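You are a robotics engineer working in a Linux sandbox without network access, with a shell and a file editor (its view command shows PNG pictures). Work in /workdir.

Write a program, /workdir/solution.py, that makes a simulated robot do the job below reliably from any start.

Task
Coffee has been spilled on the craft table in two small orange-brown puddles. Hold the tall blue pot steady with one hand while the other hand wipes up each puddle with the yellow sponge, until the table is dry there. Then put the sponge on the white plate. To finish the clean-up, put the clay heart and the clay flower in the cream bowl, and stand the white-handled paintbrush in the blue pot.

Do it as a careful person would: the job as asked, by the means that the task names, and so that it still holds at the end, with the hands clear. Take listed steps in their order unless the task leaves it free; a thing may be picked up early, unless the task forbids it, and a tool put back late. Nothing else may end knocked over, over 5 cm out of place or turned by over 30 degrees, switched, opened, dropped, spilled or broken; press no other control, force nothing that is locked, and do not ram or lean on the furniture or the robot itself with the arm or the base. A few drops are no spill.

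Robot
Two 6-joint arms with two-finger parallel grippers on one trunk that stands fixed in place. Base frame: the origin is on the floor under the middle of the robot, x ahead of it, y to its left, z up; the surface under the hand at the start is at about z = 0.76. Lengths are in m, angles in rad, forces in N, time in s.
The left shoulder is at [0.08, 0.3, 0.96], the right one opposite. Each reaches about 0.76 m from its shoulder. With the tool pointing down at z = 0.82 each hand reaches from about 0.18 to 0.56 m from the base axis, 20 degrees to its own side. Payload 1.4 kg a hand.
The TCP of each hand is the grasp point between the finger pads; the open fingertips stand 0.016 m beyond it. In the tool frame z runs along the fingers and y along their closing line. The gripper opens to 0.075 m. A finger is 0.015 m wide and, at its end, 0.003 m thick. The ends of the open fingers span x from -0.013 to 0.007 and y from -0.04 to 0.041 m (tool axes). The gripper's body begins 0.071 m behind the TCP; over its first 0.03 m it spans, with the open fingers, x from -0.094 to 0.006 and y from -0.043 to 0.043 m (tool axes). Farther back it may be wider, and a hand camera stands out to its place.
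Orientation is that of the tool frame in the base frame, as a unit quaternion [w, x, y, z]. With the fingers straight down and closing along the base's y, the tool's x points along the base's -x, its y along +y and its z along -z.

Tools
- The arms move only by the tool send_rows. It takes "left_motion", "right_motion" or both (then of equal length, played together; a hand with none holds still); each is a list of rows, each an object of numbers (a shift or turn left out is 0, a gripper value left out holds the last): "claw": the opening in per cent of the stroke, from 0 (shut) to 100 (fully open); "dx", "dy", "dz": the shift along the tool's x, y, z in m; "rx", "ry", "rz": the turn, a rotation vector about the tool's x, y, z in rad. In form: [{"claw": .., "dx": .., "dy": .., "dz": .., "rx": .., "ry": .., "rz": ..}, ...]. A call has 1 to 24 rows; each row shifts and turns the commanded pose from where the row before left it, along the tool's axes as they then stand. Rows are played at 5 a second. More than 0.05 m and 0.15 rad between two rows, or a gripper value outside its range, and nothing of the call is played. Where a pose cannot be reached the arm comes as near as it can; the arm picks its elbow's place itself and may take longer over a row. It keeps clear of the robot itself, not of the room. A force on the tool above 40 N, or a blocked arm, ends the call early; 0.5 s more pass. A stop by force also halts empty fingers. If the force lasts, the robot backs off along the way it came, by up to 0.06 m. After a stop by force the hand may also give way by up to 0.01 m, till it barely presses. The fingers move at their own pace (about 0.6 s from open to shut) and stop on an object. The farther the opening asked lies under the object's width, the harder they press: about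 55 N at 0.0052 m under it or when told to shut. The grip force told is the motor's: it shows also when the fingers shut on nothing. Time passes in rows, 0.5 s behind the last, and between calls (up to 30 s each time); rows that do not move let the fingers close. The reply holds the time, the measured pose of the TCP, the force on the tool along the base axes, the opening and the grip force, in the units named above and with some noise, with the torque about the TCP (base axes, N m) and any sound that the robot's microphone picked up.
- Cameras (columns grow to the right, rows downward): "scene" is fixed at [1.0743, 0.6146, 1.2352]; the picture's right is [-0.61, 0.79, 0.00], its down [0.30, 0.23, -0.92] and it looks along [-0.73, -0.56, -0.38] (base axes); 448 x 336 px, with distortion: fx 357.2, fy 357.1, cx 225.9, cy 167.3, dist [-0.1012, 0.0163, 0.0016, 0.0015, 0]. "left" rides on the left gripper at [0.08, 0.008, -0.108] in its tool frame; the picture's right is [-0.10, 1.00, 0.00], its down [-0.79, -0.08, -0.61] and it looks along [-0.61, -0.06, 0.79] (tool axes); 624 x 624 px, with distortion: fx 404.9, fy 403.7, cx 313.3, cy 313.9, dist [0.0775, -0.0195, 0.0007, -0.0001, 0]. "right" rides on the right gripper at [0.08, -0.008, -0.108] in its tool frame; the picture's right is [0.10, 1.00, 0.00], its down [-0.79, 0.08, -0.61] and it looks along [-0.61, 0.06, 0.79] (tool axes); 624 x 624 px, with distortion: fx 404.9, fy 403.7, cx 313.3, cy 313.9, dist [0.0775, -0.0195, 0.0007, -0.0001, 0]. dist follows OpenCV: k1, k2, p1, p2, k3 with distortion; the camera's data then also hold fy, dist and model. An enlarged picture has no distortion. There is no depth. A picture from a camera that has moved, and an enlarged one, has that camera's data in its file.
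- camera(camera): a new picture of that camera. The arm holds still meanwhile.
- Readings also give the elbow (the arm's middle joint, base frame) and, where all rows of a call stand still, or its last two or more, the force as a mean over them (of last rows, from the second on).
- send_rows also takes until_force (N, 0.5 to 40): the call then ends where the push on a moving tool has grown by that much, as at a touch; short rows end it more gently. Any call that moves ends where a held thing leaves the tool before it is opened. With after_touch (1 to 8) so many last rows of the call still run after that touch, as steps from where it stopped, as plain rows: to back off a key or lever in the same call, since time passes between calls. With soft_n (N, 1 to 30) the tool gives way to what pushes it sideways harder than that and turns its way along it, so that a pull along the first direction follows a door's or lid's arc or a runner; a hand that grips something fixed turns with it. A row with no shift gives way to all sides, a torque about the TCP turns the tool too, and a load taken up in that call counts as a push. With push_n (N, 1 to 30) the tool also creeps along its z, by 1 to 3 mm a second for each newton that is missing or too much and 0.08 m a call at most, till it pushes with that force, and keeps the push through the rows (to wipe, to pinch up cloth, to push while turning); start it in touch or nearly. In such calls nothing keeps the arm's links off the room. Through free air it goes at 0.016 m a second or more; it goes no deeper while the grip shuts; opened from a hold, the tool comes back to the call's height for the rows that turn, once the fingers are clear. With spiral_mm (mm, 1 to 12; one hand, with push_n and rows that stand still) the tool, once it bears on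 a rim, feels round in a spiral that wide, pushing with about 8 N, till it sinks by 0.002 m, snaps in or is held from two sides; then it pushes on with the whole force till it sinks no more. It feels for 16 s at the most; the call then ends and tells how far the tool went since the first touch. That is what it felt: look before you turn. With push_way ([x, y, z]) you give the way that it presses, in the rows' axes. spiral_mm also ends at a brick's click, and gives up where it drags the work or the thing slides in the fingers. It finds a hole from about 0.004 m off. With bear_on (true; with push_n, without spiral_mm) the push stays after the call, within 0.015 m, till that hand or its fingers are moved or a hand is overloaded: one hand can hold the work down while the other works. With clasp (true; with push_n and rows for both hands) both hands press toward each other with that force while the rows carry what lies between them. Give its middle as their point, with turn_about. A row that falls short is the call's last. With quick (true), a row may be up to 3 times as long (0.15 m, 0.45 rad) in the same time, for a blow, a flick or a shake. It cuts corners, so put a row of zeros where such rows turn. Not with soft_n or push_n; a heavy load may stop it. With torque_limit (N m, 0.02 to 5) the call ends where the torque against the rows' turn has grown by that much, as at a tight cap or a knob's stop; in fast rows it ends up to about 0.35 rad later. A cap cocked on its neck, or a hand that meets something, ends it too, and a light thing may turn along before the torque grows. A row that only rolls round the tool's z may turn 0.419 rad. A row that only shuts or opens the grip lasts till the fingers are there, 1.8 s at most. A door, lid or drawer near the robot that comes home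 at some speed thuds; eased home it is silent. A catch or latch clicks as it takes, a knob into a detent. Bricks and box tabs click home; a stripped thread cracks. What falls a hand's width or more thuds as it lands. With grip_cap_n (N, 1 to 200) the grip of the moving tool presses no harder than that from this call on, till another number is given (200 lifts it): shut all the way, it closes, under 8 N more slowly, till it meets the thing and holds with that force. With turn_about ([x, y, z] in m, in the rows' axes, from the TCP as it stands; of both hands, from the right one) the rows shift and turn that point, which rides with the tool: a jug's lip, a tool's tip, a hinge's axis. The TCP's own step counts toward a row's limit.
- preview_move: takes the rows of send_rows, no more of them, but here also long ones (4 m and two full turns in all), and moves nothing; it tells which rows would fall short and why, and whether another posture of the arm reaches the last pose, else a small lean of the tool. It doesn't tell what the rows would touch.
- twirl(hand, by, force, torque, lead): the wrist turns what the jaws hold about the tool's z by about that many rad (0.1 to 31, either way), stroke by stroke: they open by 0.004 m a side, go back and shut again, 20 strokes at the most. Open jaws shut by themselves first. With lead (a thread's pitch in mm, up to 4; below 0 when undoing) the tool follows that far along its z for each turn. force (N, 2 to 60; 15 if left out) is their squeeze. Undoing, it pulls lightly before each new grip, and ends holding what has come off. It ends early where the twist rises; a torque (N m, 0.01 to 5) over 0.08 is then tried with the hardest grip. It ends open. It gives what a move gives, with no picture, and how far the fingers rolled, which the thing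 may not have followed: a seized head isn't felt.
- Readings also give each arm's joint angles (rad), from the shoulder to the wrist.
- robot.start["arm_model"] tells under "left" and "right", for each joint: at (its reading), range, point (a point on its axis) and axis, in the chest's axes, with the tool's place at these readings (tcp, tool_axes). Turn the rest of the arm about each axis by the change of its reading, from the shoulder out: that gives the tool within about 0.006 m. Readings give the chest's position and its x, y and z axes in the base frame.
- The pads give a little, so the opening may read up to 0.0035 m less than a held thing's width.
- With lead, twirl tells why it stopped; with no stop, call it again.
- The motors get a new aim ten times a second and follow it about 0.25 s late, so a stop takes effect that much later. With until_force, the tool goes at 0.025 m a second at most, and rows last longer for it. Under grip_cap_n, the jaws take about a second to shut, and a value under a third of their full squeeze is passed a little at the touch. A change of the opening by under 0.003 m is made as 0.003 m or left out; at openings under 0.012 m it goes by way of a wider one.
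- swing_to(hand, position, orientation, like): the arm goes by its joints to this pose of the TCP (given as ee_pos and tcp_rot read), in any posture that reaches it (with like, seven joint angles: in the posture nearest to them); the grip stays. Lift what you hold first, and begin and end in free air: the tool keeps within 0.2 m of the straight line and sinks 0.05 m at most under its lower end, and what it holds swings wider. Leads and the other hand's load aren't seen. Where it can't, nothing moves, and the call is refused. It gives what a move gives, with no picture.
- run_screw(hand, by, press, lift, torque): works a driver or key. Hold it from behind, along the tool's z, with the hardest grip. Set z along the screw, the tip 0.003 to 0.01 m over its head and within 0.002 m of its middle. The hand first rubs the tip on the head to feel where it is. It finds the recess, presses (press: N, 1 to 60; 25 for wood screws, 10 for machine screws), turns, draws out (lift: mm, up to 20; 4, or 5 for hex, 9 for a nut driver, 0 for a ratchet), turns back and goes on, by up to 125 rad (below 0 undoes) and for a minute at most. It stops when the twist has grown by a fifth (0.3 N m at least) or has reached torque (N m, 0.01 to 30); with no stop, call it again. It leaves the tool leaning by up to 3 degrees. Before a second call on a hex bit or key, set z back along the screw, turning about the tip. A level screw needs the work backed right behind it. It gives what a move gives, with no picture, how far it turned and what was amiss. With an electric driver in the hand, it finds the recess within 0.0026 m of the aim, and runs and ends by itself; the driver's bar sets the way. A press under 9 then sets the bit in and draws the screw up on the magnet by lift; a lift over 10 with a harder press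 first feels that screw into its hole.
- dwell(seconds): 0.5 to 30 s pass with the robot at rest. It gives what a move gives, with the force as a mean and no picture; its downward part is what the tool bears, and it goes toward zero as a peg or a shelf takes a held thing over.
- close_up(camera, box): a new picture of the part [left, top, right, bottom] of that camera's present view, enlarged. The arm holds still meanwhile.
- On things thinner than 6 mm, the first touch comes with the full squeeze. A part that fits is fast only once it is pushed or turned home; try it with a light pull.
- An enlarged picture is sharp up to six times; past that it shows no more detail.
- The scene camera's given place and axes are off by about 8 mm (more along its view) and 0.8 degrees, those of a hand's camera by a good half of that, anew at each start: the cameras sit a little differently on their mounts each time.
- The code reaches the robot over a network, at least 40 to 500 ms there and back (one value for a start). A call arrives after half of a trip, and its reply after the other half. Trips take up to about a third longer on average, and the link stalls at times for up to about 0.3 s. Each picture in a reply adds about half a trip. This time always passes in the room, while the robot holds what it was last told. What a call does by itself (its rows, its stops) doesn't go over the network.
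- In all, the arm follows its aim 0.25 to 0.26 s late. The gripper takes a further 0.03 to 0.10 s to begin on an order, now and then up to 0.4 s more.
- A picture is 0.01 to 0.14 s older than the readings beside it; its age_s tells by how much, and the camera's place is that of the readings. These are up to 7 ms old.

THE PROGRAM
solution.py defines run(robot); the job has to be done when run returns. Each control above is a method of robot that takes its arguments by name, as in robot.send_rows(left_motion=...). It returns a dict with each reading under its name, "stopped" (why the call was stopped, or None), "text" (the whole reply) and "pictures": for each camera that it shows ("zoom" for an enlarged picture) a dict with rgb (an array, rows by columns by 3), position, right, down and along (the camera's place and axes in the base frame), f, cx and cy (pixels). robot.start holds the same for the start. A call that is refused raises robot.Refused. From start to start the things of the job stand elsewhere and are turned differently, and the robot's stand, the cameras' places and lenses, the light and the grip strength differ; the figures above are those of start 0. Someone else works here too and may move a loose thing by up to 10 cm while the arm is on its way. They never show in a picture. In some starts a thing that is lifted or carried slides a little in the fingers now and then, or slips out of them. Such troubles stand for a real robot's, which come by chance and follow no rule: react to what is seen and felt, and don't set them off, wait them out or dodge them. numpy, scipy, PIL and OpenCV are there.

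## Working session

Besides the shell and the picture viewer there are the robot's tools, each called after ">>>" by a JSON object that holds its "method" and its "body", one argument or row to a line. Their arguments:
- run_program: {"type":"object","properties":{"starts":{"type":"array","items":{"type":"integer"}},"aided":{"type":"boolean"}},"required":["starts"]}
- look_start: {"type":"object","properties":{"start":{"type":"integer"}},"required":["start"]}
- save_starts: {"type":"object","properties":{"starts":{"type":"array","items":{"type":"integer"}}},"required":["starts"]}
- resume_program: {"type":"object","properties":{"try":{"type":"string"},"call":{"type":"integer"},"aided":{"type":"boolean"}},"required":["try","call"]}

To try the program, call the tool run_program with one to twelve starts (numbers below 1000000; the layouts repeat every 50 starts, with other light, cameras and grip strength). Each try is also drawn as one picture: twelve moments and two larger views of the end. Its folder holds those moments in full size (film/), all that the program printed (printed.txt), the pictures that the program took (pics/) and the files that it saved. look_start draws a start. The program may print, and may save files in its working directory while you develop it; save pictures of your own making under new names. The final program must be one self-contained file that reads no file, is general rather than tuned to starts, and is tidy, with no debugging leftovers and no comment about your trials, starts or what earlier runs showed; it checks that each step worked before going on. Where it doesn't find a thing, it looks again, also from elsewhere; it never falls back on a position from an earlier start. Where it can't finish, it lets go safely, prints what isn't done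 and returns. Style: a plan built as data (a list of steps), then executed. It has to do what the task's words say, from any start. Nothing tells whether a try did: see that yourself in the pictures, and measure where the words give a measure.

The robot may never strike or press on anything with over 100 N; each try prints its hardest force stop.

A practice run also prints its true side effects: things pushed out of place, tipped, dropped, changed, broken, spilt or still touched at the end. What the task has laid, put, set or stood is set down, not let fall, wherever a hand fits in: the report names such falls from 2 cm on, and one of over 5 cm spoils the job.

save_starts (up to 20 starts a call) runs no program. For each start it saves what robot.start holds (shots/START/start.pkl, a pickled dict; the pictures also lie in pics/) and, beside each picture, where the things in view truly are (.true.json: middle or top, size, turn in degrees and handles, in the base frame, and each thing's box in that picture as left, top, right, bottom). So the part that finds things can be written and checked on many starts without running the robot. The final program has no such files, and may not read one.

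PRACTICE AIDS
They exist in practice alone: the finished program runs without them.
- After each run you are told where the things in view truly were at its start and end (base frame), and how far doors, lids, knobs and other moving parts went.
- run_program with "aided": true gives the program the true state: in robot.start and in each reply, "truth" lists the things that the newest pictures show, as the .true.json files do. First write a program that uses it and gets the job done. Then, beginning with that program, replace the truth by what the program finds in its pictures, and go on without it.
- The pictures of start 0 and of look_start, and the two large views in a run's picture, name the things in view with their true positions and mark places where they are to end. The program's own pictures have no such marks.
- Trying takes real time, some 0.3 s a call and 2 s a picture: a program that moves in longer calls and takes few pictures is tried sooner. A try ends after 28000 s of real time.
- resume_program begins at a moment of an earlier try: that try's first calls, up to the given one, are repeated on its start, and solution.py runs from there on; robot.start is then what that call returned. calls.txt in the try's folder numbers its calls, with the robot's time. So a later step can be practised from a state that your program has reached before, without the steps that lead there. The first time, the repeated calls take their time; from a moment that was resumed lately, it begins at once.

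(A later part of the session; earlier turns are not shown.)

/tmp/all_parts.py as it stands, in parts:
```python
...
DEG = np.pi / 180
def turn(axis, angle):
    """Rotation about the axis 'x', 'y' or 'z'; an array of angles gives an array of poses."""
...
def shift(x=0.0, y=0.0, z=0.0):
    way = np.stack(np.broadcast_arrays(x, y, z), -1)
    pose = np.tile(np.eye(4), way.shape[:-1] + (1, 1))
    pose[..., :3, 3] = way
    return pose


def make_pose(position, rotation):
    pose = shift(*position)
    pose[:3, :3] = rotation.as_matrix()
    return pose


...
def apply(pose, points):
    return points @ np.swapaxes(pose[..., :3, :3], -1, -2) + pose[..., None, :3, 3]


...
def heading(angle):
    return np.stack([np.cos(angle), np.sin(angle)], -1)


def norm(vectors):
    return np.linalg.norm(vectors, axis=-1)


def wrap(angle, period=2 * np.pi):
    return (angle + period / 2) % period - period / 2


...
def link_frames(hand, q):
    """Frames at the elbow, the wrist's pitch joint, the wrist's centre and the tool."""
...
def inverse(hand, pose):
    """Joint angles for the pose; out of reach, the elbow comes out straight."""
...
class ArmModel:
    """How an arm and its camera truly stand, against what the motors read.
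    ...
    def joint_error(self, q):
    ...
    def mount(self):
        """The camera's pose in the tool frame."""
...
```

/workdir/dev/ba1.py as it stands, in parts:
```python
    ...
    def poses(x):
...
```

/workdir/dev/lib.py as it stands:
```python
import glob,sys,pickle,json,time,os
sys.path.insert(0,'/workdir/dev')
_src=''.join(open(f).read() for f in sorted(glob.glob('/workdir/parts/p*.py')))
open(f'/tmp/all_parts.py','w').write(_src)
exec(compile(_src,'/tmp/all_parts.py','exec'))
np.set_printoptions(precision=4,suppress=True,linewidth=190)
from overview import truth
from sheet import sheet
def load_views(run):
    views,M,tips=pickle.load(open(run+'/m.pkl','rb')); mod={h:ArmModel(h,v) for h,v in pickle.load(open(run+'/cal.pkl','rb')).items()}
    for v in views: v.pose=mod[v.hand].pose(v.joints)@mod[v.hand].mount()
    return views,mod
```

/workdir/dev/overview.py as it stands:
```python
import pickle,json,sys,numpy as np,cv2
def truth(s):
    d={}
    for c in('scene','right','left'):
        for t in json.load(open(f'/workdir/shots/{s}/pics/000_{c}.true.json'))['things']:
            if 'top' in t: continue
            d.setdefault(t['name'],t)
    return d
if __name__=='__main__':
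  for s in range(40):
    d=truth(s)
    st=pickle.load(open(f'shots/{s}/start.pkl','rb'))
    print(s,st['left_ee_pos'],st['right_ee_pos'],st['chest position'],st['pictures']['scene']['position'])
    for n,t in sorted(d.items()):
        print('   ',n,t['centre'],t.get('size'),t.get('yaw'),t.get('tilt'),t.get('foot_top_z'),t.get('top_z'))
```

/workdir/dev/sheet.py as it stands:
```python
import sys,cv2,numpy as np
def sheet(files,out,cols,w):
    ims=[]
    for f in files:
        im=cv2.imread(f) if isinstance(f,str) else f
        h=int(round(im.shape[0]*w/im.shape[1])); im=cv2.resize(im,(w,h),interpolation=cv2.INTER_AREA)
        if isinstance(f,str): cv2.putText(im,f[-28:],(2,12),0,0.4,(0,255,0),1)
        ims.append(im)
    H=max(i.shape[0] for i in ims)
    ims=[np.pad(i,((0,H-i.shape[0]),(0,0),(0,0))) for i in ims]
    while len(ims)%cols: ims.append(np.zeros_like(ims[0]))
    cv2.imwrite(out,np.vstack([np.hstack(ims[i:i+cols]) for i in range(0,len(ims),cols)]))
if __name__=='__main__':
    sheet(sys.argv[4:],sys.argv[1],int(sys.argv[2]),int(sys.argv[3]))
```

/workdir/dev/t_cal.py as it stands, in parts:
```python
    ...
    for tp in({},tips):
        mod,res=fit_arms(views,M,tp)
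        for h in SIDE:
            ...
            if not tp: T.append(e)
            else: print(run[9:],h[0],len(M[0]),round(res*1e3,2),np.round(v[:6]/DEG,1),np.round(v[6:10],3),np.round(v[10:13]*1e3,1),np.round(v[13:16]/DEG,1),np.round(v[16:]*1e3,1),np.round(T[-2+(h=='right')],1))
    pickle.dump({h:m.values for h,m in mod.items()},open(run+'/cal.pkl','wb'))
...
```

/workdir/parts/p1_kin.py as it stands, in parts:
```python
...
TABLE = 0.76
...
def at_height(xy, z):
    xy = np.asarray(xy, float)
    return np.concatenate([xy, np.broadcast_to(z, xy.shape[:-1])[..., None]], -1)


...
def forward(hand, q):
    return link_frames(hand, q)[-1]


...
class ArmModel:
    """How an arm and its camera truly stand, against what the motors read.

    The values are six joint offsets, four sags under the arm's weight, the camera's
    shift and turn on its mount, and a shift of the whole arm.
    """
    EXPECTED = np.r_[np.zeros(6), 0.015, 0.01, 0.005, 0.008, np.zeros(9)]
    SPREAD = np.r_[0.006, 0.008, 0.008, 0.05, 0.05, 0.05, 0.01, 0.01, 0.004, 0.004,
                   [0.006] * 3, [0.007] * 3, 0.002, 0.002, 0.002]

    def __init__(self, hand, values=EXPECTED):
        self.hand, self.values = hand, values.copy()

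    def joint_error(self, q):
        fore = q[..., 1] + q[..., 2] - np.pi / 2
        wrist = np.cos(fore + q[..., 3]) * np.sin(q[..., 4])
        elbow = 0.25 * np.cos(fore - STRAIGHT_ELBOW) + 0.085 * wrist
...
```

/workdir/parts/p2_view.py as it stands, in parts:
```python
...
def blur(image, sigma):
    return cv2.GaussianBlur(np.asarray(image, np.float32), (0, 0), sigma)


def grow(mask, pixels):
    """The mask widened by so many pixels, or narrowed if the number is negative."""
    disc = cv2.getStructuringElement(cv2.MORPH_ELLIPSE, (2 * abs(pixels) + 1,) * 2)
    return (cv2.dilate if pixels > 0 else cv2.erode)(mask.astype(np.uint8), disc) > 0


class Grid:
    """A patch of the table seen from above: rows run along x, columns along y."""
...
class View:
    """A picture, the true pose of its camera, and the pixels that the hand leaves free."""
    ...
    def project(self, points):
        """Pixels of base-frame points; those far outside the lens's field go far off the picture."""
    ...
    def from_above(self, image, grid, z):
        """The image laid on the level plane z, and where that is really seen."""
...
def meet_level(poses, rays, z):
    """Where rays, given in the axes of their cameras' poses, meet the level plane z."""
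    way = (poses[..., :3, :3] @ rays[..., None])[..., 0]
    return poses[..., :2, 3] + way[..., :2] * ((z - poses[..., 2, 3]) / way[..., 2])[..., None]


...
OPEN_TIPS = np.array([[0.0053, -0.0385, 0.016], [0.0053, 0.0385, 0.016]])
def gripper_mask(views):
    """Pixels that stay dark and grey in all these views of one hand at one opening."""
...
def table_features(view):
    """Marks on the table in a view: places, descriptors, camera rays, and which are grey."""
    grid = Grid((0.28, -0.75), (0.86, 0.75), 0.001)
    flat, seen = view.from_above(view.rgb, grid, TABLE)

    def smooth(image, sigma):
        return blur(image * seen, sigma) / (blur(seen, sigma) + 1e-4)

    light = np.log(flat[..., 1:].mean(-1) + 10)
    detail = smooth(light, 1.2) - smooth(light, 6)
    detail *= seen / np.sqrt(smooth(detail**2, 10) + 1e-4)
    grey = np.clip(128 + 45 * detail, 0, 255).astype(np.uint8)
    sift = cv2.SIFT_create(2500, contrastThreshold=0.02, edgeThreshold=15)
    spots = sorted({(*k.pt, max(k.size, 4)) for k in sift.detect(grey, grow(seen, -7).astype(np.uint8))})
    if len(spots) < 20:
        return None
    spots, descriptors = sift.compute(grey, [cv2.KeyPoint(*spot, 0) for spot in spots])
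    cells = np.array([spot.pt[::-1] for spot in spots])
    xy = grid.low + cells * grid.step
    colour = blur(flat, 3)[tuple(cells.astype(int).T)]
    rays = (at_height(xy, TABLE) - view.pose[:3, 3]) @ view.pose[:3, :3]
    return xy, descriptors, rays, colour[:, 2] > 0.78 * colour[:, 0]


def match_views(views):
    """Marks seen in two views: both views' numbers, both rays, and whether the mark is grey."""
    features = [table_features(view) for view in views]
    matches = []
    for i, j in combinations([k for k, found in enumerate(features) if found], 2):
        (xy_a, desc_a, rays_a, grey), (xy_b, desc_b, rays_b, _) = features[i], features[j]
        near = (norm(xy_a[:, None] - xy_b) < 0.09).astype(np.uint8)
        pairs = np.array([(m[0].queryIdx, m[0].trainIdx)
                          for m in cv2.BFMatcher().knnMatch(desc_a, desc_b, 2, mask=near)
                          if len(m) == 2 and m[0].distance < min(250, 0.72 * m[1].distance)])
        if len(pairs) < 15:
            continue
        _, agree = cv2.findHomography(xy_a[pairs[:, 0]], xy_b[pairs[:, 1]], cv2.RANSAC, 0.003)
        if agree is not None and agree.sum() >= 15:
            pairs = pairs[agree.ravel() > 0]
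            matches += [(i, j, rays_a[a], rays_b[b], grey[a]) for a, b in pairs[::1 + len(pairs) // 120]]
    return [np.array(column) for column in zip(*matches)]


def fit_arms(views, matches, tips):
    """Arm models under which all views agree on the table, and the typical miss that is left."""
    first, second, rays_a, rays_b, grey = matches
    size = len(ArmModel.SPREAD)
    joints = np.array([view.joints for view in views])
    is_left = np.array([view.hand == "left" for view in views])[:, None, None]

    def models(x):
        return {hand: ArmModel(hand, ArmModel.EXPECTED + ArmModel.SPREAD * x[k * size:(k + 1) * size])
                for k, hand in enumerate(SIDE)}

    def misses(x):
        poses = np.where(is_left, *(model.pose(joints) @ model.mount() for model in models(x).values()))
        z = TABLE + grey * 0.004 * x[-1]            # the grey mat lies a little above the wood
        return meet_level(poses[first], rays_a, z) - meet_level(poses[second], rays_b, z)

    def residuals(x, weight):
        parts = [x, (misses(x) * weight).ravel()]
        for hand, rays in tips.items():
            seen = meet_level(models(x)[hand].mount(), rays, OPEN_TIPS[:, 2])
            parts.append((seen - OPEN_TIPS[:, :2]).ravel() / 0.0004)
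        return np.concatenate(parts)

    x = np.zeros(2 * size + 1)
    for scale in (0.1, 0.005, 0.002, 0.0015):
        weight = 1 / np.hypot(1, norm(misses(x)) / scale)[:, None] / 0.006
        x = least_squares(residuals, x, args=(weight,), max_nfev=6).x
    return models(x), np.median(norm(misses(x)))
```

View /workdir/out/a.jpg

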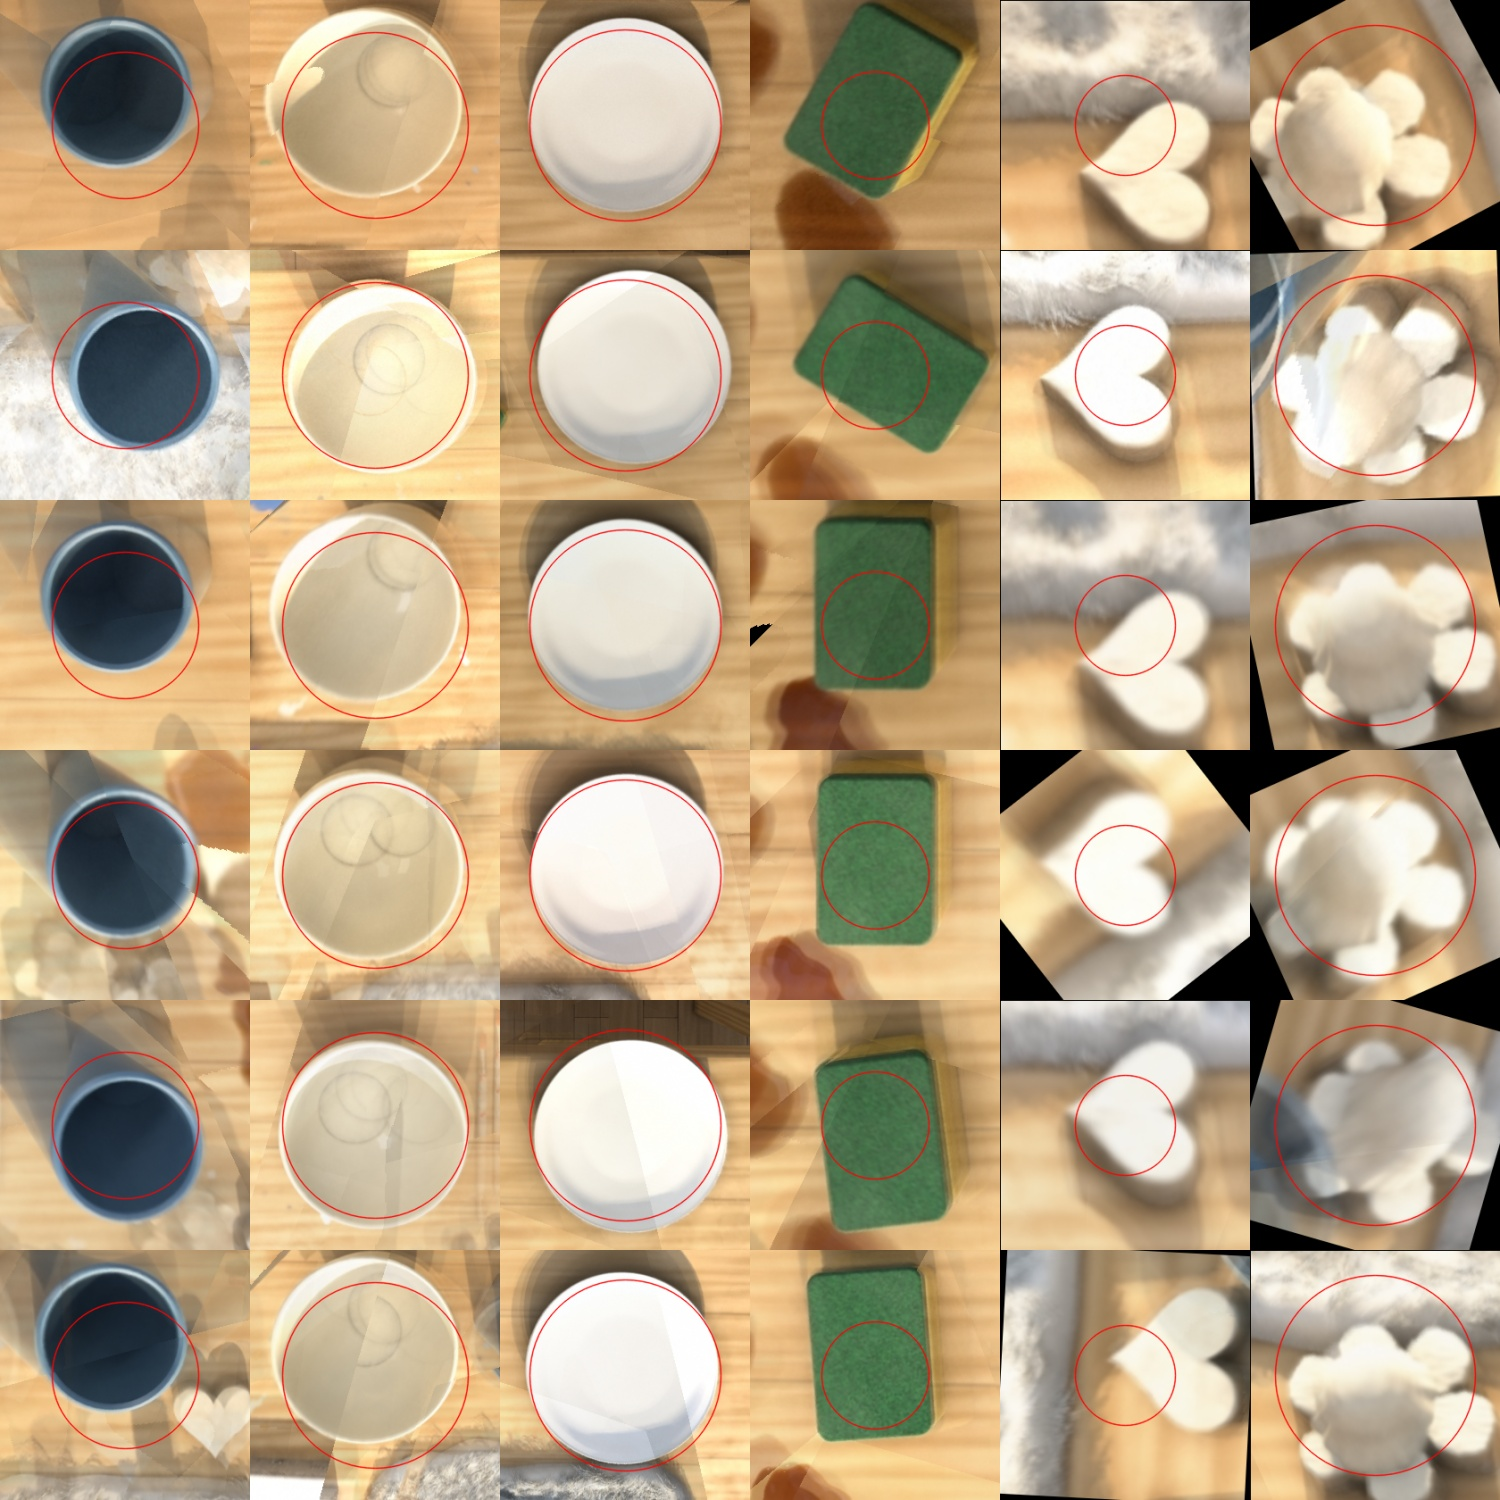

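```bash
cd /workdir; cat > dev/ba2.py <<'E'
from lib import *
for run in sys.argv[1:]:
    V,Q,cnt,pose,I,J,A_,B_,L=pickle.load(open(run+'/ba.pkl','rb')); n=len(Q); h='right'
    P=np.array([make_pose(t,Rotation.from_matrix(R)) for R,t in pose]); Q=inverse(h,P@np.linalg.inv(ArmModel(h).mount()))
    sg=np.sign(np.r_[Q[:1]*0,np.diff(Q,axis=0)])
    S=np.random.permutation(len(I))[:5000]; I,J,A_,B_=I[S],J[S],A_[S],B_[S]
    edge=truth(int(run.split('start')[1]))['clay heart']['centre'][0]+.015
    P2=P.copy(); P2[:,:3,:3]=Rotation.from_rotvec(V[:,:3]).as_matrix()@P[:,:3,:3]; P2[:,:3,3]+=V[:,3:]
    grey=meet_level(P2[I],A_,.76)[:,0]>edge
    def res(x):
        m=ArmModel(h,ArmModel.EXPECTED+x[:19]); q=Q+m.joint_error(Q)+sg*x[20:26]; F=link_frames(h,q); T=F[-1].copy()
        T[:,:3,3]+=x[16:19]+turn('z',q[:,0])[:,:3,:3]@x[26:29]+F[0][:,:3,:3]@x[29:32]+F[1][:,:3,:3]@x[32:35]+F[2][:,:3,:3]@x[35:38]
        T=T@m.mount(); z=.76+grey*x[19]
        return (meet_level(T[I],A_,z)-meet_level(T[J],B_,z))*1e3
    for name,ex in(('base',1e-7),('links',.01)):
        sd=np.r_[ArmModel.SPREAD[:6],[.03]*4,ArmModel.SPREAD[10:16],.01,.01,.01,.005,[.003]*6,[ex]*12]
        s=least_squares(lambda y:np.r_[res(y*sd).ravel(),y*1.],np.zeros(38),loss='cauchy',f_scale=1.5,max_nfev=40); x=s.x*sd
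        print(name,round(np.median(norm(res(x))),3),np.round(x[:6]/DEG,1),np.round(x[6:10]+ArmModel.EXPECTED[6:10],3),np.round(x[10:13]*1e3,1),np.round(x[18:20]*1e3,1),np.round(x[20:26]/DEG,2),np.round(x[26:]*1e3))
E
python3 dev/ba2.py runs/005_start[034]
```

```text
base 1.123 [-0.1  0.1  0.2  2.9  0.7 -1.4] [0.021 0.01  0.006 0.005] [ 5.7 -3.1  0.9] [3.4 1.1] [-0.15 -0.06 -0.02 -0.01 -0.04 -0.03] [-0.  0.  0. -0.  0.  0. -0.  0. -0.  0.  0. -0.]
links 0.0 [-0.  0.  0.  0.  0. -0.] [0.015 0.01  0.005 0.008] [-124.     7.8  -58.3] [-1.1  0. ] [-0. -0.  0. -0.  0. -0.] [ -20.   -0. -199.   -0.   -0. -264. -245.   -0.  -60.  -74.   -0.   -0.]
base 0.884 [-0.1 -0.2  0.2 -2.6 -1.7 -0.5] [0.019 0.007 0.009 0.012] [-1.8  7.3  8.2] [6.4 0.1] [-0.13 -0.02 -0.01 -0.01 -0.03  0.  ] [-0.  0. -0.  0.  0.  0. -0.  0. -0.  0.  0. -0.]
links 0.001 [ 0. -0. -0. -0. -0. -0.] [0.015 0.01  0.005 0.008] [-124.     7.8  -58.3] [-198.8   -0. ] [-0. -0.  0. -0.  0.  0.] [ -20.    0.   -1.    0.    0. -264. -245.    0.  -60.  -74.    0.   -0.]
base 0.955 [ 0.  -0.4 -0.4  1.   0.3 -4.5] [0.021 0.023 0.009 0.011] [ 8.3 -1.9  1.5] [ 0.  -0.5] [-0.13 -0.04 -0.02 -0.01 -0.04 -0.02] [ 0.  0. -0.  0.  0.  0. -0.  0. -0.  0.  0.  0.]
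links 0.0 [-0.  0.  0.  0.  0. -0.] [0.015 0.01  0.005 0.008] [-124.     7.8  -58.3] [-1.1 -0. ] [-0. -0.  0. -0.  0. -0.] [ -20.   -0. -199.   -0.   -0. -264. -245.   -0.  -60.  -74.   -0.   -0.]
```

```bash
cd /workdir; sed -i 's|meet_level(T\[J\],B_,z))\*1e3|meet_level(T[J],B_,z))*1e3*.6/(T[I,2,3]+T[J,2,3]-1.52)[:,None]|; s/y\*1\.\]/y*4.]/' dev/ba2.py; python3 dev/ba2.py runs/005_start[034]
```

```text
base 1.123 [-0.   0.2  0.2  2.9  0.7 -1.4] [0.019 0.014 0.006 0.005] [ 5.8 -3.1  1. ] [4.  0.9] [-0.15 -0.06 -0.02 -0.01 -0.04 -0.02] [-0.  0.  0.  0.  0.  0. -0.  0. -0.  0.  0.  0.]
links 1.097 [-0.   0.   0.   3.3  0.7 -1.4] [ 0.021 -0.007  0.012  0.002] [ 5.  -3.2 -0.6] [3.  1.1] [-0.15 -0.05 -0.02 -0.01 -0.04 -0.01] [ 2.  0.  3.  0.  0. -1. -2.  0. -4.  3.  0. -1.]
base 0.904 [-0.  -0.1  0.1 -2.6 -1.7 -0.5] [0.018 0.009 0.009 0.013] [-1.9  7.3  8.2] [ 6.8 -0.1] [-0.13 -0.02 -0.01 -0.01 -0.03 -0.  ] [-0.  0.  0.  0.  0.  0. -0.  0.  0. -0.  0. -0.]
links 0.9 [-0.  -0.  -0.  -2.6 -1.6 -0.5] [0.014 0.011 0.009 0.012] [-2.1  7.1  7.9] [3. 0.] [-0.13 -0.02 -0.01 -0.01 -0.03 -0.01] [-1.  0.  3.  1.  0. -0. -0.  0. -0.  0.  0. -0.]
base 0.984 [ 0.  -0.4 -0.4  0.9  0.3 -4.6] [0.02  0.02  0.009 0.011] [ 8.4 -1.9  1.5] [ 0.3 -0.4] [-0.13 -0.04 -0.02 -0.01 -0.03 -0.02] [ 0.  0.  0.  0.  0.  0.  0.  0. -0.  0.  0.  0.]
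links 0.953 [ 0.  -0.  -0.   0.2  0.4 -4.6] [0.024 0.015 0.01  0.01 ] [ 8.3 -2.2  1.1] [ 0.  -0.2] [-0.13 -0.04 -0.01 -0.01 -0.03 -0.  ] [ 1.  0.  0. -3.  0. -1. -2.  0.  2.  0.  0.  0.]
```

```bash
cd /workdir; python3 - <<'E'
import re
s=open('parts/p1_kin.py').read()
s=s.replace("0.015, 0.01, 0.005, 0.008, np.zeros(9)]","0.019, 0.012, 0.008, 0.01, np.zeros(9)]")
s=s.replace("""0.006, 0.008, 0.008, 0.05, 0.05, 0.05, 0.01, 0.01, 0.004, 0.004,
                   [0.006] * 3, [0.007] * 3, 0.002, 0.002, 0.002]""","""[0.003] * 3, [0.05] * 3, 0.005, 0.005, 0.002, 0.003,
                   [0.006] * 3, [0.007] * 3, [0.03] * 3]""")
open('parts/p1_kin.py','w').write(s)
s=open('parts/p2_view.py').read()
s=s.replace("places, descriptors, camera rays, and which are grey.","their places, descriptors and camera rays.")
s=s.replace("""    cells = np.array([spot.pt[::-1] for spot in spots])
    xy = grid.low + cells * grid.step
    colour = blur(flat, 3)[tuple(cells.astype(int).T)]
    rays = (at_height(xy, TABLE) - view.pose[:3, 3]) @ view.pose[:3, :3]
    return xy, descriptors, rays, colour[:, 2] > 0.78 * colour[:, 0]
""","""    xy = grid.low + np.array([spot.pt[::-1] for spot in spots]) * grid.step
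    return xy, descriptors, (at_height(xy, TABLE) - view.pose[:3, 3]) @ view.pose[:3, :3]
""")
s=s.replace("both views' numbers, both rays, and whether the mark is grey.","both views' numbers and both rays.")
s=s.replace("(xy_a, desc_a, rays_a, grey), (xy_b, desc_b, rays_b, _)","(xy_a, desc_a, rays_a), (xy_b, desc_b, rays_b)").replace(", grey[a]) for",") for")
s=s.replace("first, second, rays_a, rays_b, grey = matches","first, second, rays_a, rays_b = matches")
s=s.replace("""        z = TABLE + grey * 0.004 * x[-1]            # the grey mat lies a little above the wood
        return meet_level(poses[first], rays_a, z) - meet_level(poses[second], rays_b, z)
""","""        apart = meet_level(poses[first], rays_a, TABLE) - meet_level(poses[second], rays_b, TABLE)
        height = (poses[first, 2, 3] + poses[second, 2, 3]) / 2 - TABLE
        return apart * (0.3 / height)[:, None]
""")
s=s.replace("""        for hand, rays in tips.items():
            seen = meet_level(models(x)[hand].mount(), rays, OPEN_TIPS[:, 2])
            parts.append((seen - OPEN_TIPS[:, :2]).ravel() / 0.0004)
""","""        for hand, model in models(x).items():
            q = np.mean([view.joints for view in views if view.hand == hand], 0)
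            parts.append((model.pose(q) - forward(hand, q))[:3, 3] / 0.005)
            if hand in tips:
                seen = meet_level(model.mount(), tips[hand], OPEN_TIPS[:, 2])
                parts.append((seen - OPEN_TIPS[:, :2]).ravel() / 0.0004)
""").replace("np.zeros(2 * size + 1)","np.zeros(2 * size)")
open('parts/p2_view.py','w').write(s)
s=open('dev/t_cal.py').read()
s=s.replace("fit_arms(views,M,tp)","fit_arms(views,M[:4],tp)").replace("else: print(run[9:],h[0]","elif h=='right': print(run[9:],h[0]")
open('dev/t_cal.py','w').write(s)
E
python3 dev/t_cal.py | cut -c1-170; cat > dev/t_shape.py <<'E'
from lib import *
ims=[]
for s in (0,4):
    run=f'runs/005_start{s}'; V,Q,cnt,pose,*_=pickle.load(open(run+'/ba.pkl','rb')); T=truth(s)
    views=[View(r['pictures']['right'],'right') for t,r,c in pickle.load(open(run+'/log.pkl','rb')) if t=='cam']; m=(~grow(gripper_mask(views[:8]),5)).astype(np.uint8)
    for v,d in zip(views,V): v.pose[:3,:3]=Rotation.from_rotvec(d[:3]).as_matrix()@v.pose[:3,:3]; v.pose[:3,3]+=d[3:]; v.free=m
    for n,z in(('clay heart',.772),('clay flower',.770),('clay flower',.776)):
        c=np.array(T[n]['centre'][:2]); g=Grid((-.055,-.055),(.055-1e-9,)*2,.0002); g.xy=g.xy@turn('z',T[n]['yaw']*DEG)[:2,:2].T+c
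        F=[]
        for v in sorted(views,key=lambda v:norm(v.pose[:2,3]-c)/(v.pose[2,3]-.76)):
            f,k=v.from_above(v.rgb,g,z)
            if k.mean()>.98 and (f[...,2]>f[...,0]).mean()<.03: F.append(f*(170/f.mean()))
        im=np.clip((np.mean(F[:10],0)-60)*1.4,0,255).astype(np.uint8)[...,::-1].copy()
        for a in range(25,550,50):
            for b in range(25,550,50): cv2.circle(im,(a,b),2,(0,0,255) if 275 in(a,b) else (255,0,0),-1)
        ims.append(im)
sheet(ims,'out/a.jpg',3,550)
E
python3 dev/t_shape.py
```

```text
start0 r 3908 1.24 [ 0.2 -0.   0.   3.2  0.7 -1.2] [0.024 0.014 0.011 0.01 ] [ 5.2 -3.7  4. ] [ 0.2  0.1 -0.1] [14.4 -0.   6.3] [-0.4 -1.8 -0.7  1.9]
start13 r 3704 1.46 [-0.1 -0.3  0.  -2.1 -2.4 -0.9] [0.016 0.013 0.01  0.01 ] [-5.7  4.1  9.1] [0.2 0.4 0. ] [-3.7 -7.7  9.6] [-0.2 -3.  -0.2  1.9]
start16 r 3910 1.36 [ 0.2 -0.1 -0.   2.8  1.6  1.1] [0.023 0.013 0.01  0.009] [-1.6 -1.5  2.9] [0.2 0.2 0.1] [11.9  2.9  6.1] [ 0.9 -1.4  1.   1.3]
start22 r 4645 1.52 [ 0.3 -0.2 -0.   0.4 -0.7 -1.6] [0.019 0.012 0.009 0.009] [ 1.1  3.9 -1.1] [ 0.   0.1 -0. ] [ 5.3 -3.6  7.8] [ 1.5 -1.4  1.4  0.9]
start26 r 3447 1.44 [-0.   0.   0.1  4.7 -1.  -1.9] [0.022 0.015 0.011 0.009] [-1.2 -0.5 -4.5] [-0.2  0.3  0.1] [21.2 -2.4  2.9] [-0.5 -2.8 -0.5  0.9]
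start28 r 4380 1.42 [ 0.1 -0.2  0.   1.4 -1.1 -2.6] [0.018 0.013 0.01  0.009] [ 4.2 -1.3 -4.5] [0.2 0.3 0.3] [ 7.8 -3.3  7. ] [ 1.1 -2.5  1.5  0.1]
start3 r 3938 1.67 [ 0.1 -0.   0.  -2.6 -1.5 -0.2] [0.024 0.013 0.01  0.01 ] [-3.   7.2  8.5] [-0.1  0.3 -0. ] [-9.6 -6.  11.6] [-0.7 -2.4 -0.8  1.4]
start34 r 3495 1.5 [-0.1 -0.  -0.  -2.2  1.4 -2.4] [0.024 0.013 0.01  0.01 ] [ 4.  -2.2 -3.4] [ 0.4 -0.2 -0.1] [-9.   5.5 11.4] [-0.1 -1.3 -0.2  1.5]
start38 r 4247 1.46 [-0.4 -0.1  0.   3.6 -2.8  3.6] [0.024 0.014 0.011 0.01 ] [ 3.4 -0.7 -7.2] [-0.3 -0.  -0.2] [17.1 -8.5  5.1] [ 0.4 -1.5 -0.4  1.9]
start4 r 3301 1.62 [ 0.1 -0.1  0.   0.6  0.5 -4.1] [0.019 0.013 0.009 0.01 ] [ 7.5 -2.7  3.1] [ 0.3 -0.3 -0.1] [1.7 1.8 8.2] [ 0.2 -1.3 -0.1  0.9]
start6 r 4347 1.23 [ 0.3 -0.2  0.   3.6  1.8  2.5] [0.018 0.014 0.01  0.009] [5.3 1.6 0.3] [-0.1 -0.2  0.1] [16.6  1.4  4.8] [-0.1 -0.9  0.3  2.3]
start8 r 4431 1.38 [ 0.  -0.2 -0.   2.3 -0.7  1.4] [0.018 0.013 0.01  0.01 ] [-1.1 -2.2  5.6] [-0.   0.3 -0.1] [11.5 -3.8  7. ] [ 0.8 -1.6  0.4  1.7]
[ 1.4528 -0.7635  1.5348  1.4868] [ 0.2338 -1.8212  0.1364  1.3774] [0.9927 0.8357 1.0388 0.5666]
```

View /workdir/out/a.jpg

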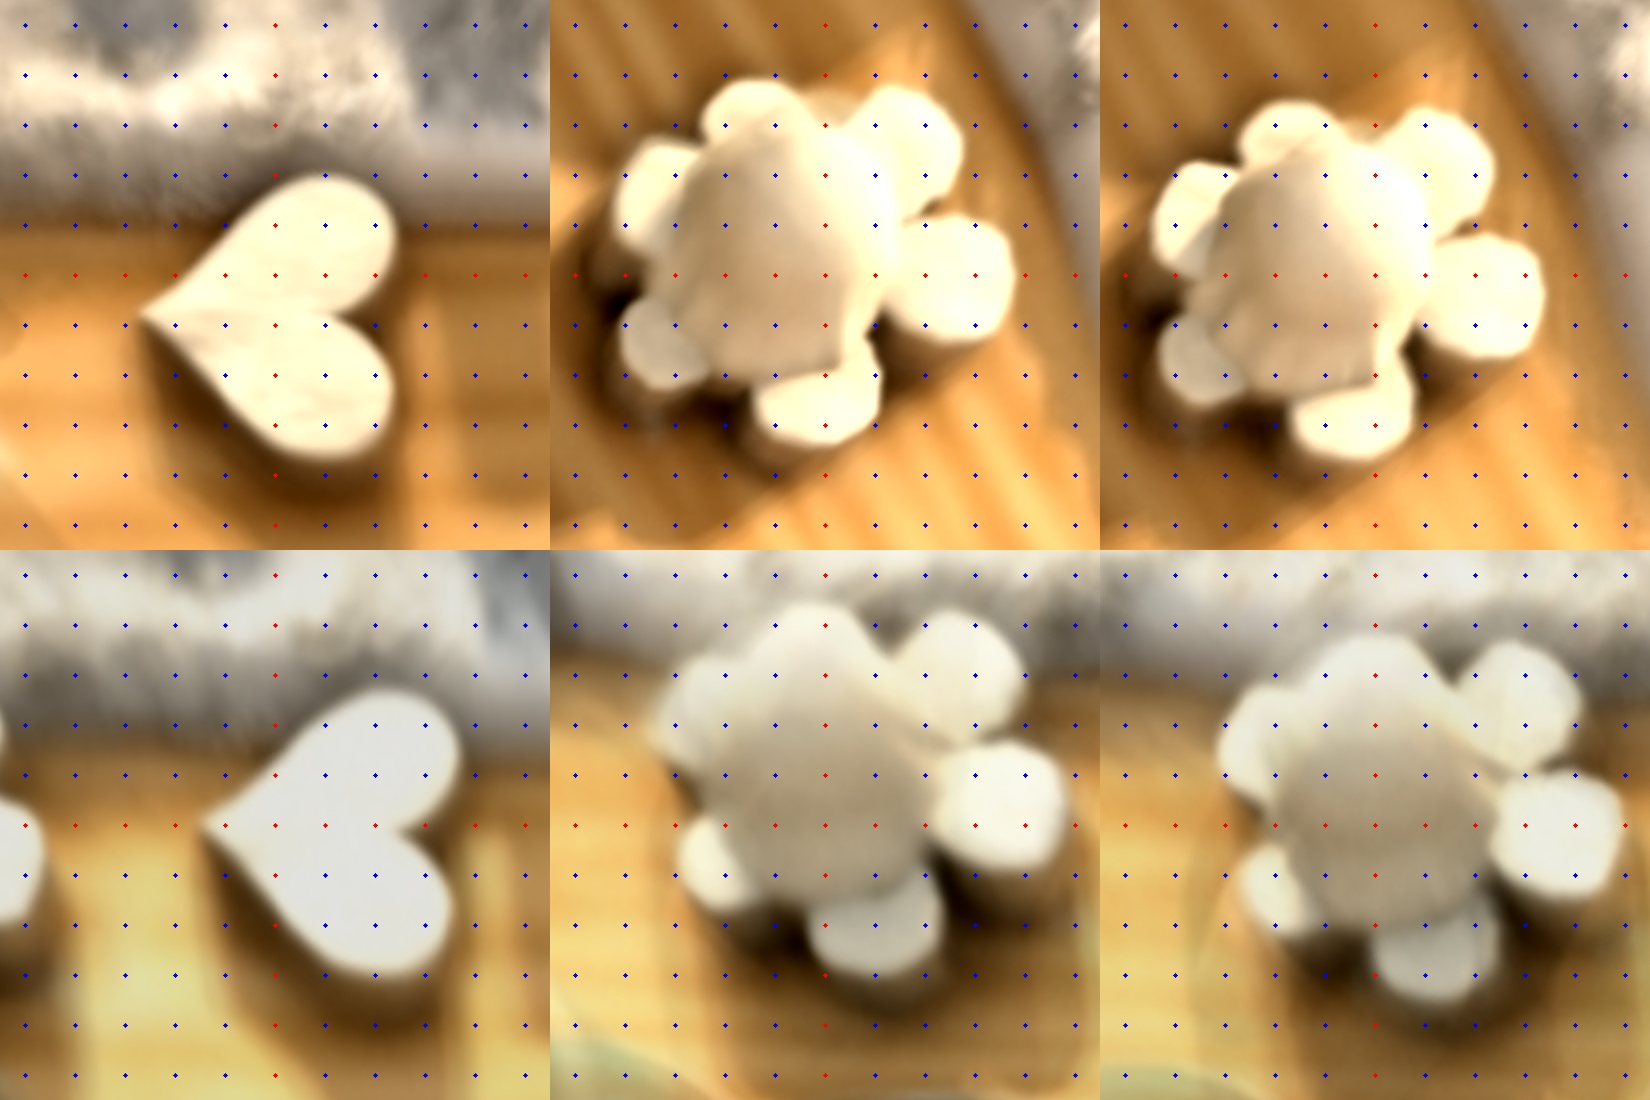

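```bash
cd /workdir; cat > parts/p3_find.py <<'E'
# -------------------------------------------------------------------------- things

def draw_outline(discs=(), polygon=None):
    """Evenly spaced points round a union of discs (x, y, r) and a polygon, all given in mm."""
    canvas = np.zeros((1000, 1000), np.uint8)
    for x, y, r in discs:
        cv2.circle(canvas, (round(500 + 4 * x), round(500 + 4 * y)), round(4 * r), 1, -1)
    if polygon:
        cv2.fillPoly(canvas, [np.round(500 + 4 * np.array(polygon)).astype(np.int32)], 1)
    contour = cv2.findContours(canvas, cv2.RETR_EXTERNAL, cv2.CHAIN_APPROX_NONE)[0][0][:, 0]
    return (contour[::max(len(contour) // 100, 6)] - 500) / 4000


@dataclass(frozen=True, eq=False)
class Shape:
    """What a thing looks like from above, and the room that it takes."""
    outline: np.ndarray     # its most telling level edge
    level: float            # height of that edge over the table
    colour: str             # colour map that is high inside the edge
    period: float           # turn after which it looks the same; 0 if it is round
    solids: tuple           # upright cylinders (x, y, radius, height) that cover it


PETALS = ((-26.3, -10.7, 10.3), (-22.3, 17, 12.2), (3.1, 27, 12.6),
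          (24.1, 1.2, 12.1), (15.6, -28.9, 9.4), (-12.8, -28.5, 11.1))
DOME = (-2, -5, 23)
BRUSH_HALF = 0.093          # the bristles are at the brush's +x end
SHAPES = {
    "pot": Shape(draw_outline([(0, 0, 34)]), 0.094, "blue", 0, ((0, 0, 0.036, 0.095),)),
    "bowl": Shape(draw_outline([(0, 0, 74)]), 0.067, "cream", 0, ((0, 0, 0.075, 0.068),)),
    "plate": Shape(draw_outline([(0, 0, 99.5)]), 0.019, "white", 0, ((0, 0, 0.1, 0.02),)),
    "sponge": Shape(draw_outline(polygon=[(-44.5, -30), (44.5, -30), (44.5, 30), (-44.5, 30)]),
                    0.031, "green", np.pi,
                    tuple((x, y, 0.018, 0.032) for x in (-0.03, 0, 0.03) for y in (-0.014, 0.014))),
    "flower": Shape(draw_outline(PETALS + (DOME,)), 0.013, "pale", 2 * np.pi,
                    ((0, 0, 0.04, 0.014), (-0.002, -0.005, 0.022, 0.035))),
    "heart": Shape(draw_outline([(-14.3, 11.2, 14.2), (14.3, 11.2, 14.2)],
                                [(0, -26), (24, 0.8), (0, 11), (-24, 0.8)]),
                   0.012, "pale", 2 * np.pi, ((0, 0.003, 0.03, 0.012),)),
    "brush": Shape(draw_outline(polygon=[(-93, -2), (93, -3.5), (93, 3.5), (-93, 2)]),
                   0.004, "pale", 2 * np.pi,
                   tuple((x, 0, 0.006, 0.007) for x in np.linspace(-0.09, 0.09, 15))),
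}


@dataclass(eq=False)
class Thing:
    name: str
    xy: np.ndarray
    yaw: float
    score: float = 1.0

    @property
    def pose(self):
        return shift(*self.xy, TABLE) @ turn("z", self.yaw)

    @property
    def solids(self):
        solids = np.array(SHAPES[self.name].solids, float)
        solids[:, :2] = apply(self.pose, at_height(solids[:, :2], 0.0))[:, :2]
        return solids

    def hull(self):
        ring = heading(np.linspace(0, 2 * np.pi, 16, endpoint=False))
        return np.vstack([at_height((x, y) + r * ring, TABLE + z)
                          for x, y, r, height in self.solids for z in (0, height)])


# ------------------------------------------------------------------ finding things

WORK_AREA = ((0.22, -0.7), (0.8, 0.68))


def ramp(value, low, high):
    return np.clip((value - low) / (high - low), 0, 1)


def colour_maps(rgb, seen):
    """How much each pixel has each colour, from 0 to 1, judged against the wood in the picture."""
    red, green, blue = np.moveaxis(np.log(rgb + 6), -1, 0)
    warm, cool = red - green, blue - green
    wood = seen & (warm > 0) & (warm < 0.4) & (cool < -0.25) & (cool > -0.8) & (green > 4.6)
    wood_warm, wood_cool = np.median([warm[wood], cool[wood]], 1) if wood.sum() > 200 else (0.22, -0.45)
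    light = ramp(green, 4.2, 4.6) * ramp(warm, -0.12, -0.04)
    return {"blue": ramp(blue - red, 0.05, 0.3) * ramp(green, 5.2, 4.8),
            "green": ramp(-np.maximum(warm, cool), 0.1, 0.3),
            "white": ramp(cool / wood_cool, 0.5, 0.3) * ramp(green, 4.7, 5.1),
            "pale": ramp(cool / wood_cool, 0.85, 0.55) * light,
            "cream": ramp(cool / wood_cool, 1.15, 0.85) * light,
            "red": ramp(warm - wood_warm, 0.1, 0.3),
            "wood": wood * ramp(cool / wood_cool, 0.6, 0.8)}


def edge_field(rgb):
    """Strength and direction of edges as complex numbers, with the angle doubled."""
    light = np.log(rgb + 20)
    slope = cv2.Sobel(light, -1, 0, 1, scale=1 / 8) + 1j * cv2.Sobel(light, -1, 1, 0, scale=1 / 8)
    tensor = (slope**2).mean(-1)
    return tensor / (abs(tensor) + 0.025**2)


def top_views(views, grid, z, hiders=()):
    """For each view: the plane z from above, where it is seen, and how much the view counts there."""
    points = at_height(grid.xy, z)
    for view in views:
        open_to_view = np.ones_like(view.free)
        for thing in hiders:
            pixels = np.clip(view.project(thing.hull()), -5000, 5000).astype(np.int32)
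            cv2.fillConvexPoly(open_to_view, cv2.convexHull(pixels), 0)
        footprint = view.footprint(points)
        smooth = blur(view.rgb, np.clip(0.4 * grid.step / footprint.min(), 0.5, 4))
        flat, seen = view.from_above(np.dstack([smooth, open_to_view]), grid, z)
        seen = grow(seen & (flat[..., 3] > 0.5), -1)
        if seen.any():
            yield np.ascontiguousarray(flat[..., :3]), seen, seen / (footprint**2 + 0.0007**2)


def evidence(name, views, grid, hiders):
    """Layers over the grid, averaged over the views: two of edges, the thing's colour, red, and 'seen'."""
    shape = SHAPES[name]
    total = np.zeros(grid.shape + (5,), np.float32)
    for flat, seen, weight in top_views(views, grid, TABLE + shape.level, hiders):
        colours, edges = colour_maps(flat, seen), edge_field(blur(flat, 0.0007 / grid.step))
        colour = colours[shape.colour].astype(np.float32)
        if name == "brush":                     # keep only what is thin
            disc = cv2.getStructuringElement(cv2.MORPH_ELLIPSE, (round(0.018 / grid.step) | 1,) * 2)
            colour = cv2.morphologyEx(colour, cv2.MORPH_TOPHAT, disc)
        total += np.dstack([edges.real, edges.imag, colour, colours["red"], seen]) * weight[..., None]
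    return total / np.maximum(total[..., 4:], 1e-6)


def probes(name, yaw):
    """Points about a thing's middle, and the weight of each evidence layer at each of them."""
    def group(points, *weights):
        return points, np.stack(np.broadcast_arrays(*weights, points[:, 0])[:-1], -1) / len(points)

    def stretch(start, end, y=0.0):
        return np.linspace((start, y), (end, y), round((end - start) / 0.002))

    if name == "brush":
        groups = [group(stretch(-0.092, 0.074), 0, 0, 0.8, 0), group(stretch(0.078, 0.091), 0, 0, -0.1, 0.25),
                  group(stretch(-0.108, -0.095), 0, 0, -0.1, -0.1),
                  *(group(stretch(-0.09, 0.09, y), 0, 0, -0.2, 0) for y in (-0.007, 0.007))]
    else:
        outline = SHAPES[name].outline
        along = np.roll(outline, -1, 0) - np.roll(outline, 1, 0)
        across = 2 * (np.arctan2(along[:, 1], along[:, 0]) + yaw) + np.pi
        groups = [group(outline, 0.7 * np.cos(across), 0.7 * np.sin(across), 0, 0),
                  group(np.vstack([outline[::2] * k for k in (0.3, 0.6, 0.85)]), 0, 0, 0.45, 0),
                  group(outline[::2] * (1 + 0.016 / norm(outline[::2]))[:, None], 0, 0, -0.25, 0)]
    points, weights = (np.vstack(part) for part in zip(*groups))
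    return points @ turn("z", yaw)[:2, :2].T, weights


def search(name, views, grid, hiders, others):
    """The best place and turn for a thing on a coarse grid, off the other things."""
    layers = evidence(name, views, grid, hiders)
    reach = norm(probes(name, 0.0)[0]).max()
    half = int(reach / grid.step) + 2
    vacant = np.ones(grid.shape, bool)
    for x, y, radius, _ in (solid for thing in others for solid in thing.solids):
        vacant &= norm(grid.xy - (x, y)) > radius + 0.004
    best = Thing(name, grid.low, 0.0, -1.0)
    for yaw in np.arange(0, SHAPES[name].period or 1e-3, 2.5 * grid.step / reach):
        points, weights = probes(name, yaw)
        kernel = np.zeros((2 * half + 1, 2 * half + 1, 4), np.float32)
        np.add.at(kernel, tuple(np.round(points / grid.step + half).astype(int).T), weights)
        score = vacant * sum(cv2.filter2D(layers[..., k], -1, kernel[..., k], borderType=cv2.BORDER_CONSTANT)
                             for k in np.flatnonzero(weights.any(0)))
        cell = np.unravel_index(score.argmax(), score.shape)
        if score[cell] > best.score:
            best = Thing(name, grid.xy[cell], yaw, score[cell])
    return best


def refine(thing, views, hiders):
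    """The thing fitted finely about where it was found; also the share of it that is in view."""
    shape = SHAPES[thing.name]
    size = norm(shape.outline).max()
    grid = Grid(thing.xy - size - 0.04, thing.xy + size + 0.04, 0.001)
    layers = blur(evidence(thing.name, views, grid, hiders), 0.8)
    moves = np.array(list(product(range(-3, 4), repeat=2)))
    for step in (0.0012, 0.0004):
        options = []
        for yaw in thing.yaw + np.arange(-3, 4) * step / size if shape.period else [0.0]:
            points, weights = probes(thing.name, yaw)
            cells = ((thing.xy + step * moves[:, None] + points - grid.low) / grid.step).astype(np.float32)
            values = cv2.remap(layers, cells[..., 1], cells[..., 0], cv2.INTER_LINEAR)
            score = (values[..., :4] * weights).sum((1, 2))
            k = score.argmax()
            options.append((Thing(thing.name, thing.xy + step * moves[k], yaw, score[k]), values[k, :, 4].mean()))
        thing, in_view = max(options, key=lambda option: option[0].score)
    return thing, in_view


def find(name, views, others, area=WORK_AREA):
    """The best match for a thing in the views, and the share of it that they show."""
    hiders = [thing for thing in others if SHAPES[thing.name].level > SHAPES[name].level + 0.015]
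    return refine(search(name, views, Grid(*area, 0.002), hiders, others), views, hiders)


def coffee_map(views, grid, things):
    """Where the table looks like coffee, where like wood, and where it is seen at all."""
    total = np.zeros(grid.shape + (3,), np.float32)
    for flat, seen, weight in top_views(views, grid, TABLE, things):
        colours = colour_maps(flat, seen)
        total += np.dstack([colours["red"], colours["wood"], seen]) * weight[..., None]
    return np.moveaxis(total / np.maximum(total[..., 2:], 1e-6) > 0.6, -1, 0)


def find_puddles(views, things):
    """The points of each coffee-coloured patch that has bare wood round it, largest first."""
    grid = Grid(*WORK_AREA, 0.002)
    coffee, wood, seen = coffee_map(views, grid, things)
    count, labels = cv2.connectedComponents(grow(grow(coffee, -2), 2).astype(np.uint8))
    puddles = []
    for patch in (labels == k for k in range(1, count)):
        round_it = grow(patch, 7) & ~grow(patch, 2) & seen
        if 0.0005 < patch.sum() * grid.step**2 < 0.012 and wood[round_it].sum() > 0.7 * round_it.sum():
            puddles.append(grid.xy[patch])
    return sorted(puddles, key=len, reverse=True)


E
cat > dev/t_find.py <<'E'
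from lib import *
NAMES=dict(pot='brush pot',bowl='cereal bowl',plate='side plate',sponge='sponge',flower='clay flower',heart='clay heart',brush='flat paintbrush')
def tyaw(t):
    if 'corners' in t:
        c=np.array(t['corners'])[:,:2]; e=max((c[1]-c[0],c[2]-c[1]),key=norm); return np.arctan2(e[1],e[0])
    return t['yaw']*DEG
if __name__=='__main__':
  for run in sorted(glob.glob('runs/008_*')):
    s=int(run.split('start')[1]); views,mod=load_views(run); T=truth(s); found=[]; t0=time.time(); out=f'{s:2d}'
    for n in SHAPES:
        th,iv=find(n,views,found); found.append(th); t=T[NAMES[n]]; e=(th.xy-t['centre'][:2])*1e3
        out+=f' |{n[:3]} {th.score:.2f} {e[0]:3.0f} {e[1]:3.0f}'+(f' {wrap(th.yaw-tyaw(t),SHAPES[n].period)/DEG:3.0f}d' if SHAPES[n].period else '')
    P=find_puddles(views,found); pickle.dump(P,open(run+'/puddles.pkl','wb'))
    print(out,[(len(p)*4//100,*np.round(p.mean(0),2).tolist()) for p in P],round(time.time()-t0))
E
python3 dev/t_find.py
```

```text
 0 |pot 1.04  -4  -2 |bow 0.86  -6  -5 |pla 0.93  -1   4 |spo 0.83  -3  -1  -1d |flo 0.82  -4  -5   0d |hea 0.92  -7  -5  -1d |bru 1.00  -7  -3  -0d [(37, 0.44, -0.03), (31, 0.55, 0.04)] 13
13 |pot 1.04   4   3 |bow 0.80   1  -1 |pla 0.92  -4   8 |spo 0.83  -1   4   1d |flo 0.63  -0   3   1d |hea 0.87  -2   0  -1d |bru 0.97  -3   0  -0d [(37, 0.54, 0.02), (28, 0.65, 0.1)] 12
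16 |pot 1.03  -1  -2 |bow 0.80  -4  -3 |pla 1.02  -2   3 |spo 0.95  -1   2  -0d |flo 0.67  -5  -3   1d |hea 0.92  -5  -1  -0d |bru 0.97  -2  -3  -1d [(36, 0.54, 0.02), (34, 0.65, 0.09)] 13
22 |pot 1.08   2  -1 |bow 0.82   2  -3 |pla 0.95  -3   4 |spo 0.86  -0   2   0d |flo 0.72  -1  -1   1d |hea 0.88  -2  -1  -0d |bru 0.98   0  -5   0d [(38, 0.54, -0.03), (29, 0.65, 0.04)] 13
26 |pot 1.07  -1  -5 |bow 0.86  -2  -5 |pla 1.03  -0   1 |spo 0.83  -1   1  -0d |flo 0.70  -3  -3   1d |hea 0.89  -4  -2   0d |bru 0.84  -2  -4  -0d [(38, 0.44, 0.02), (37, 0.55, 0.09)] 12
28 |pot 1.07  -0  -3 |bow 0.84  -1  -6 |pla 1.01  -1   2 |spo 0.79  -1   1  -1d |flo 0.59  -2  -3   1d |hea 0.92  -2  -4   0d |bru 0.97  -1  -1  -1d [(38, 0.49, -0.03), (28, 0.6, 0.04)] 12
 3 |pot 1.05  -0  -1 |bow 0.80  -0  -2 |pla 1.04  -2   1 |spo 0.93  -2   0   1d |flo 0.67  -4   0   2d |hea 0.88  -2  -2  -1d |bru 0.96  -4  -2   0d [(38, 0.44, 0.02), (37, 0.26, -0.64), (29, 0.55, 0.09)] 13
34 |pot 1.05  -2  -2 |bow 0.90  -5  -2 |pla 1.04   0   0 |spo 0.91  -1   1  -0d |flo 0.74  -4  -2  -0d |hea 0.86  -6  -3  -1d |bru 0.94  -5   2  -0d [(37, 0.44, 0.02), (29, 0.55, 0.09)] 12
38 |pot 1.04  -1   0 |bow 0.86  -1  -2 |pla 1.05   0   3 |spo 0.88  -1   1   0d |flo 0.69  -3  -1  -0d |hea 0.85  -6  -2  -1d |bru 0.85  -1  -1  -0d [(38, 0.54, 0.02), (28, 0.65, 0.09)] 14
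 4 |pot 1.05  -2  -2 |bow 0.84  -4  -4 |pla 1.01  -1   3 |spo 0.83  -1   2  -0d |flo 0.67  -3  -4   1d |hea 0.89  -4  -5  -1d |bru 0.89  -2   0   1d [(37, 0.49, 0.02), (36, 0.6, 0.09)] 13
 6 |pot 1.06   0  -1 |bow 0.83  -1  -5 |pla 1.00  -1   3 |spo 0.86  -0   2   0d |flo 0.74  -2  -2   2d |hea 0.90  -3  -2  -0d |bru 0.99  -3  -3  -0d [(38, 0.54, -0.03), (34, 0.65, 0.04)] 14
 8 |pot 1.03   1  -1 |bow 0.84   1  -3 |pla 1.00  -3   4 |spo 0.84  -1   2   0d |flo 0.73  -0  -1   1d |hea 0.82  -1  -1  -0d |bru 0.84   1  -2  -0d [(37, 0.54, 0.02), (35, 0.65, 0.09)] 14
```

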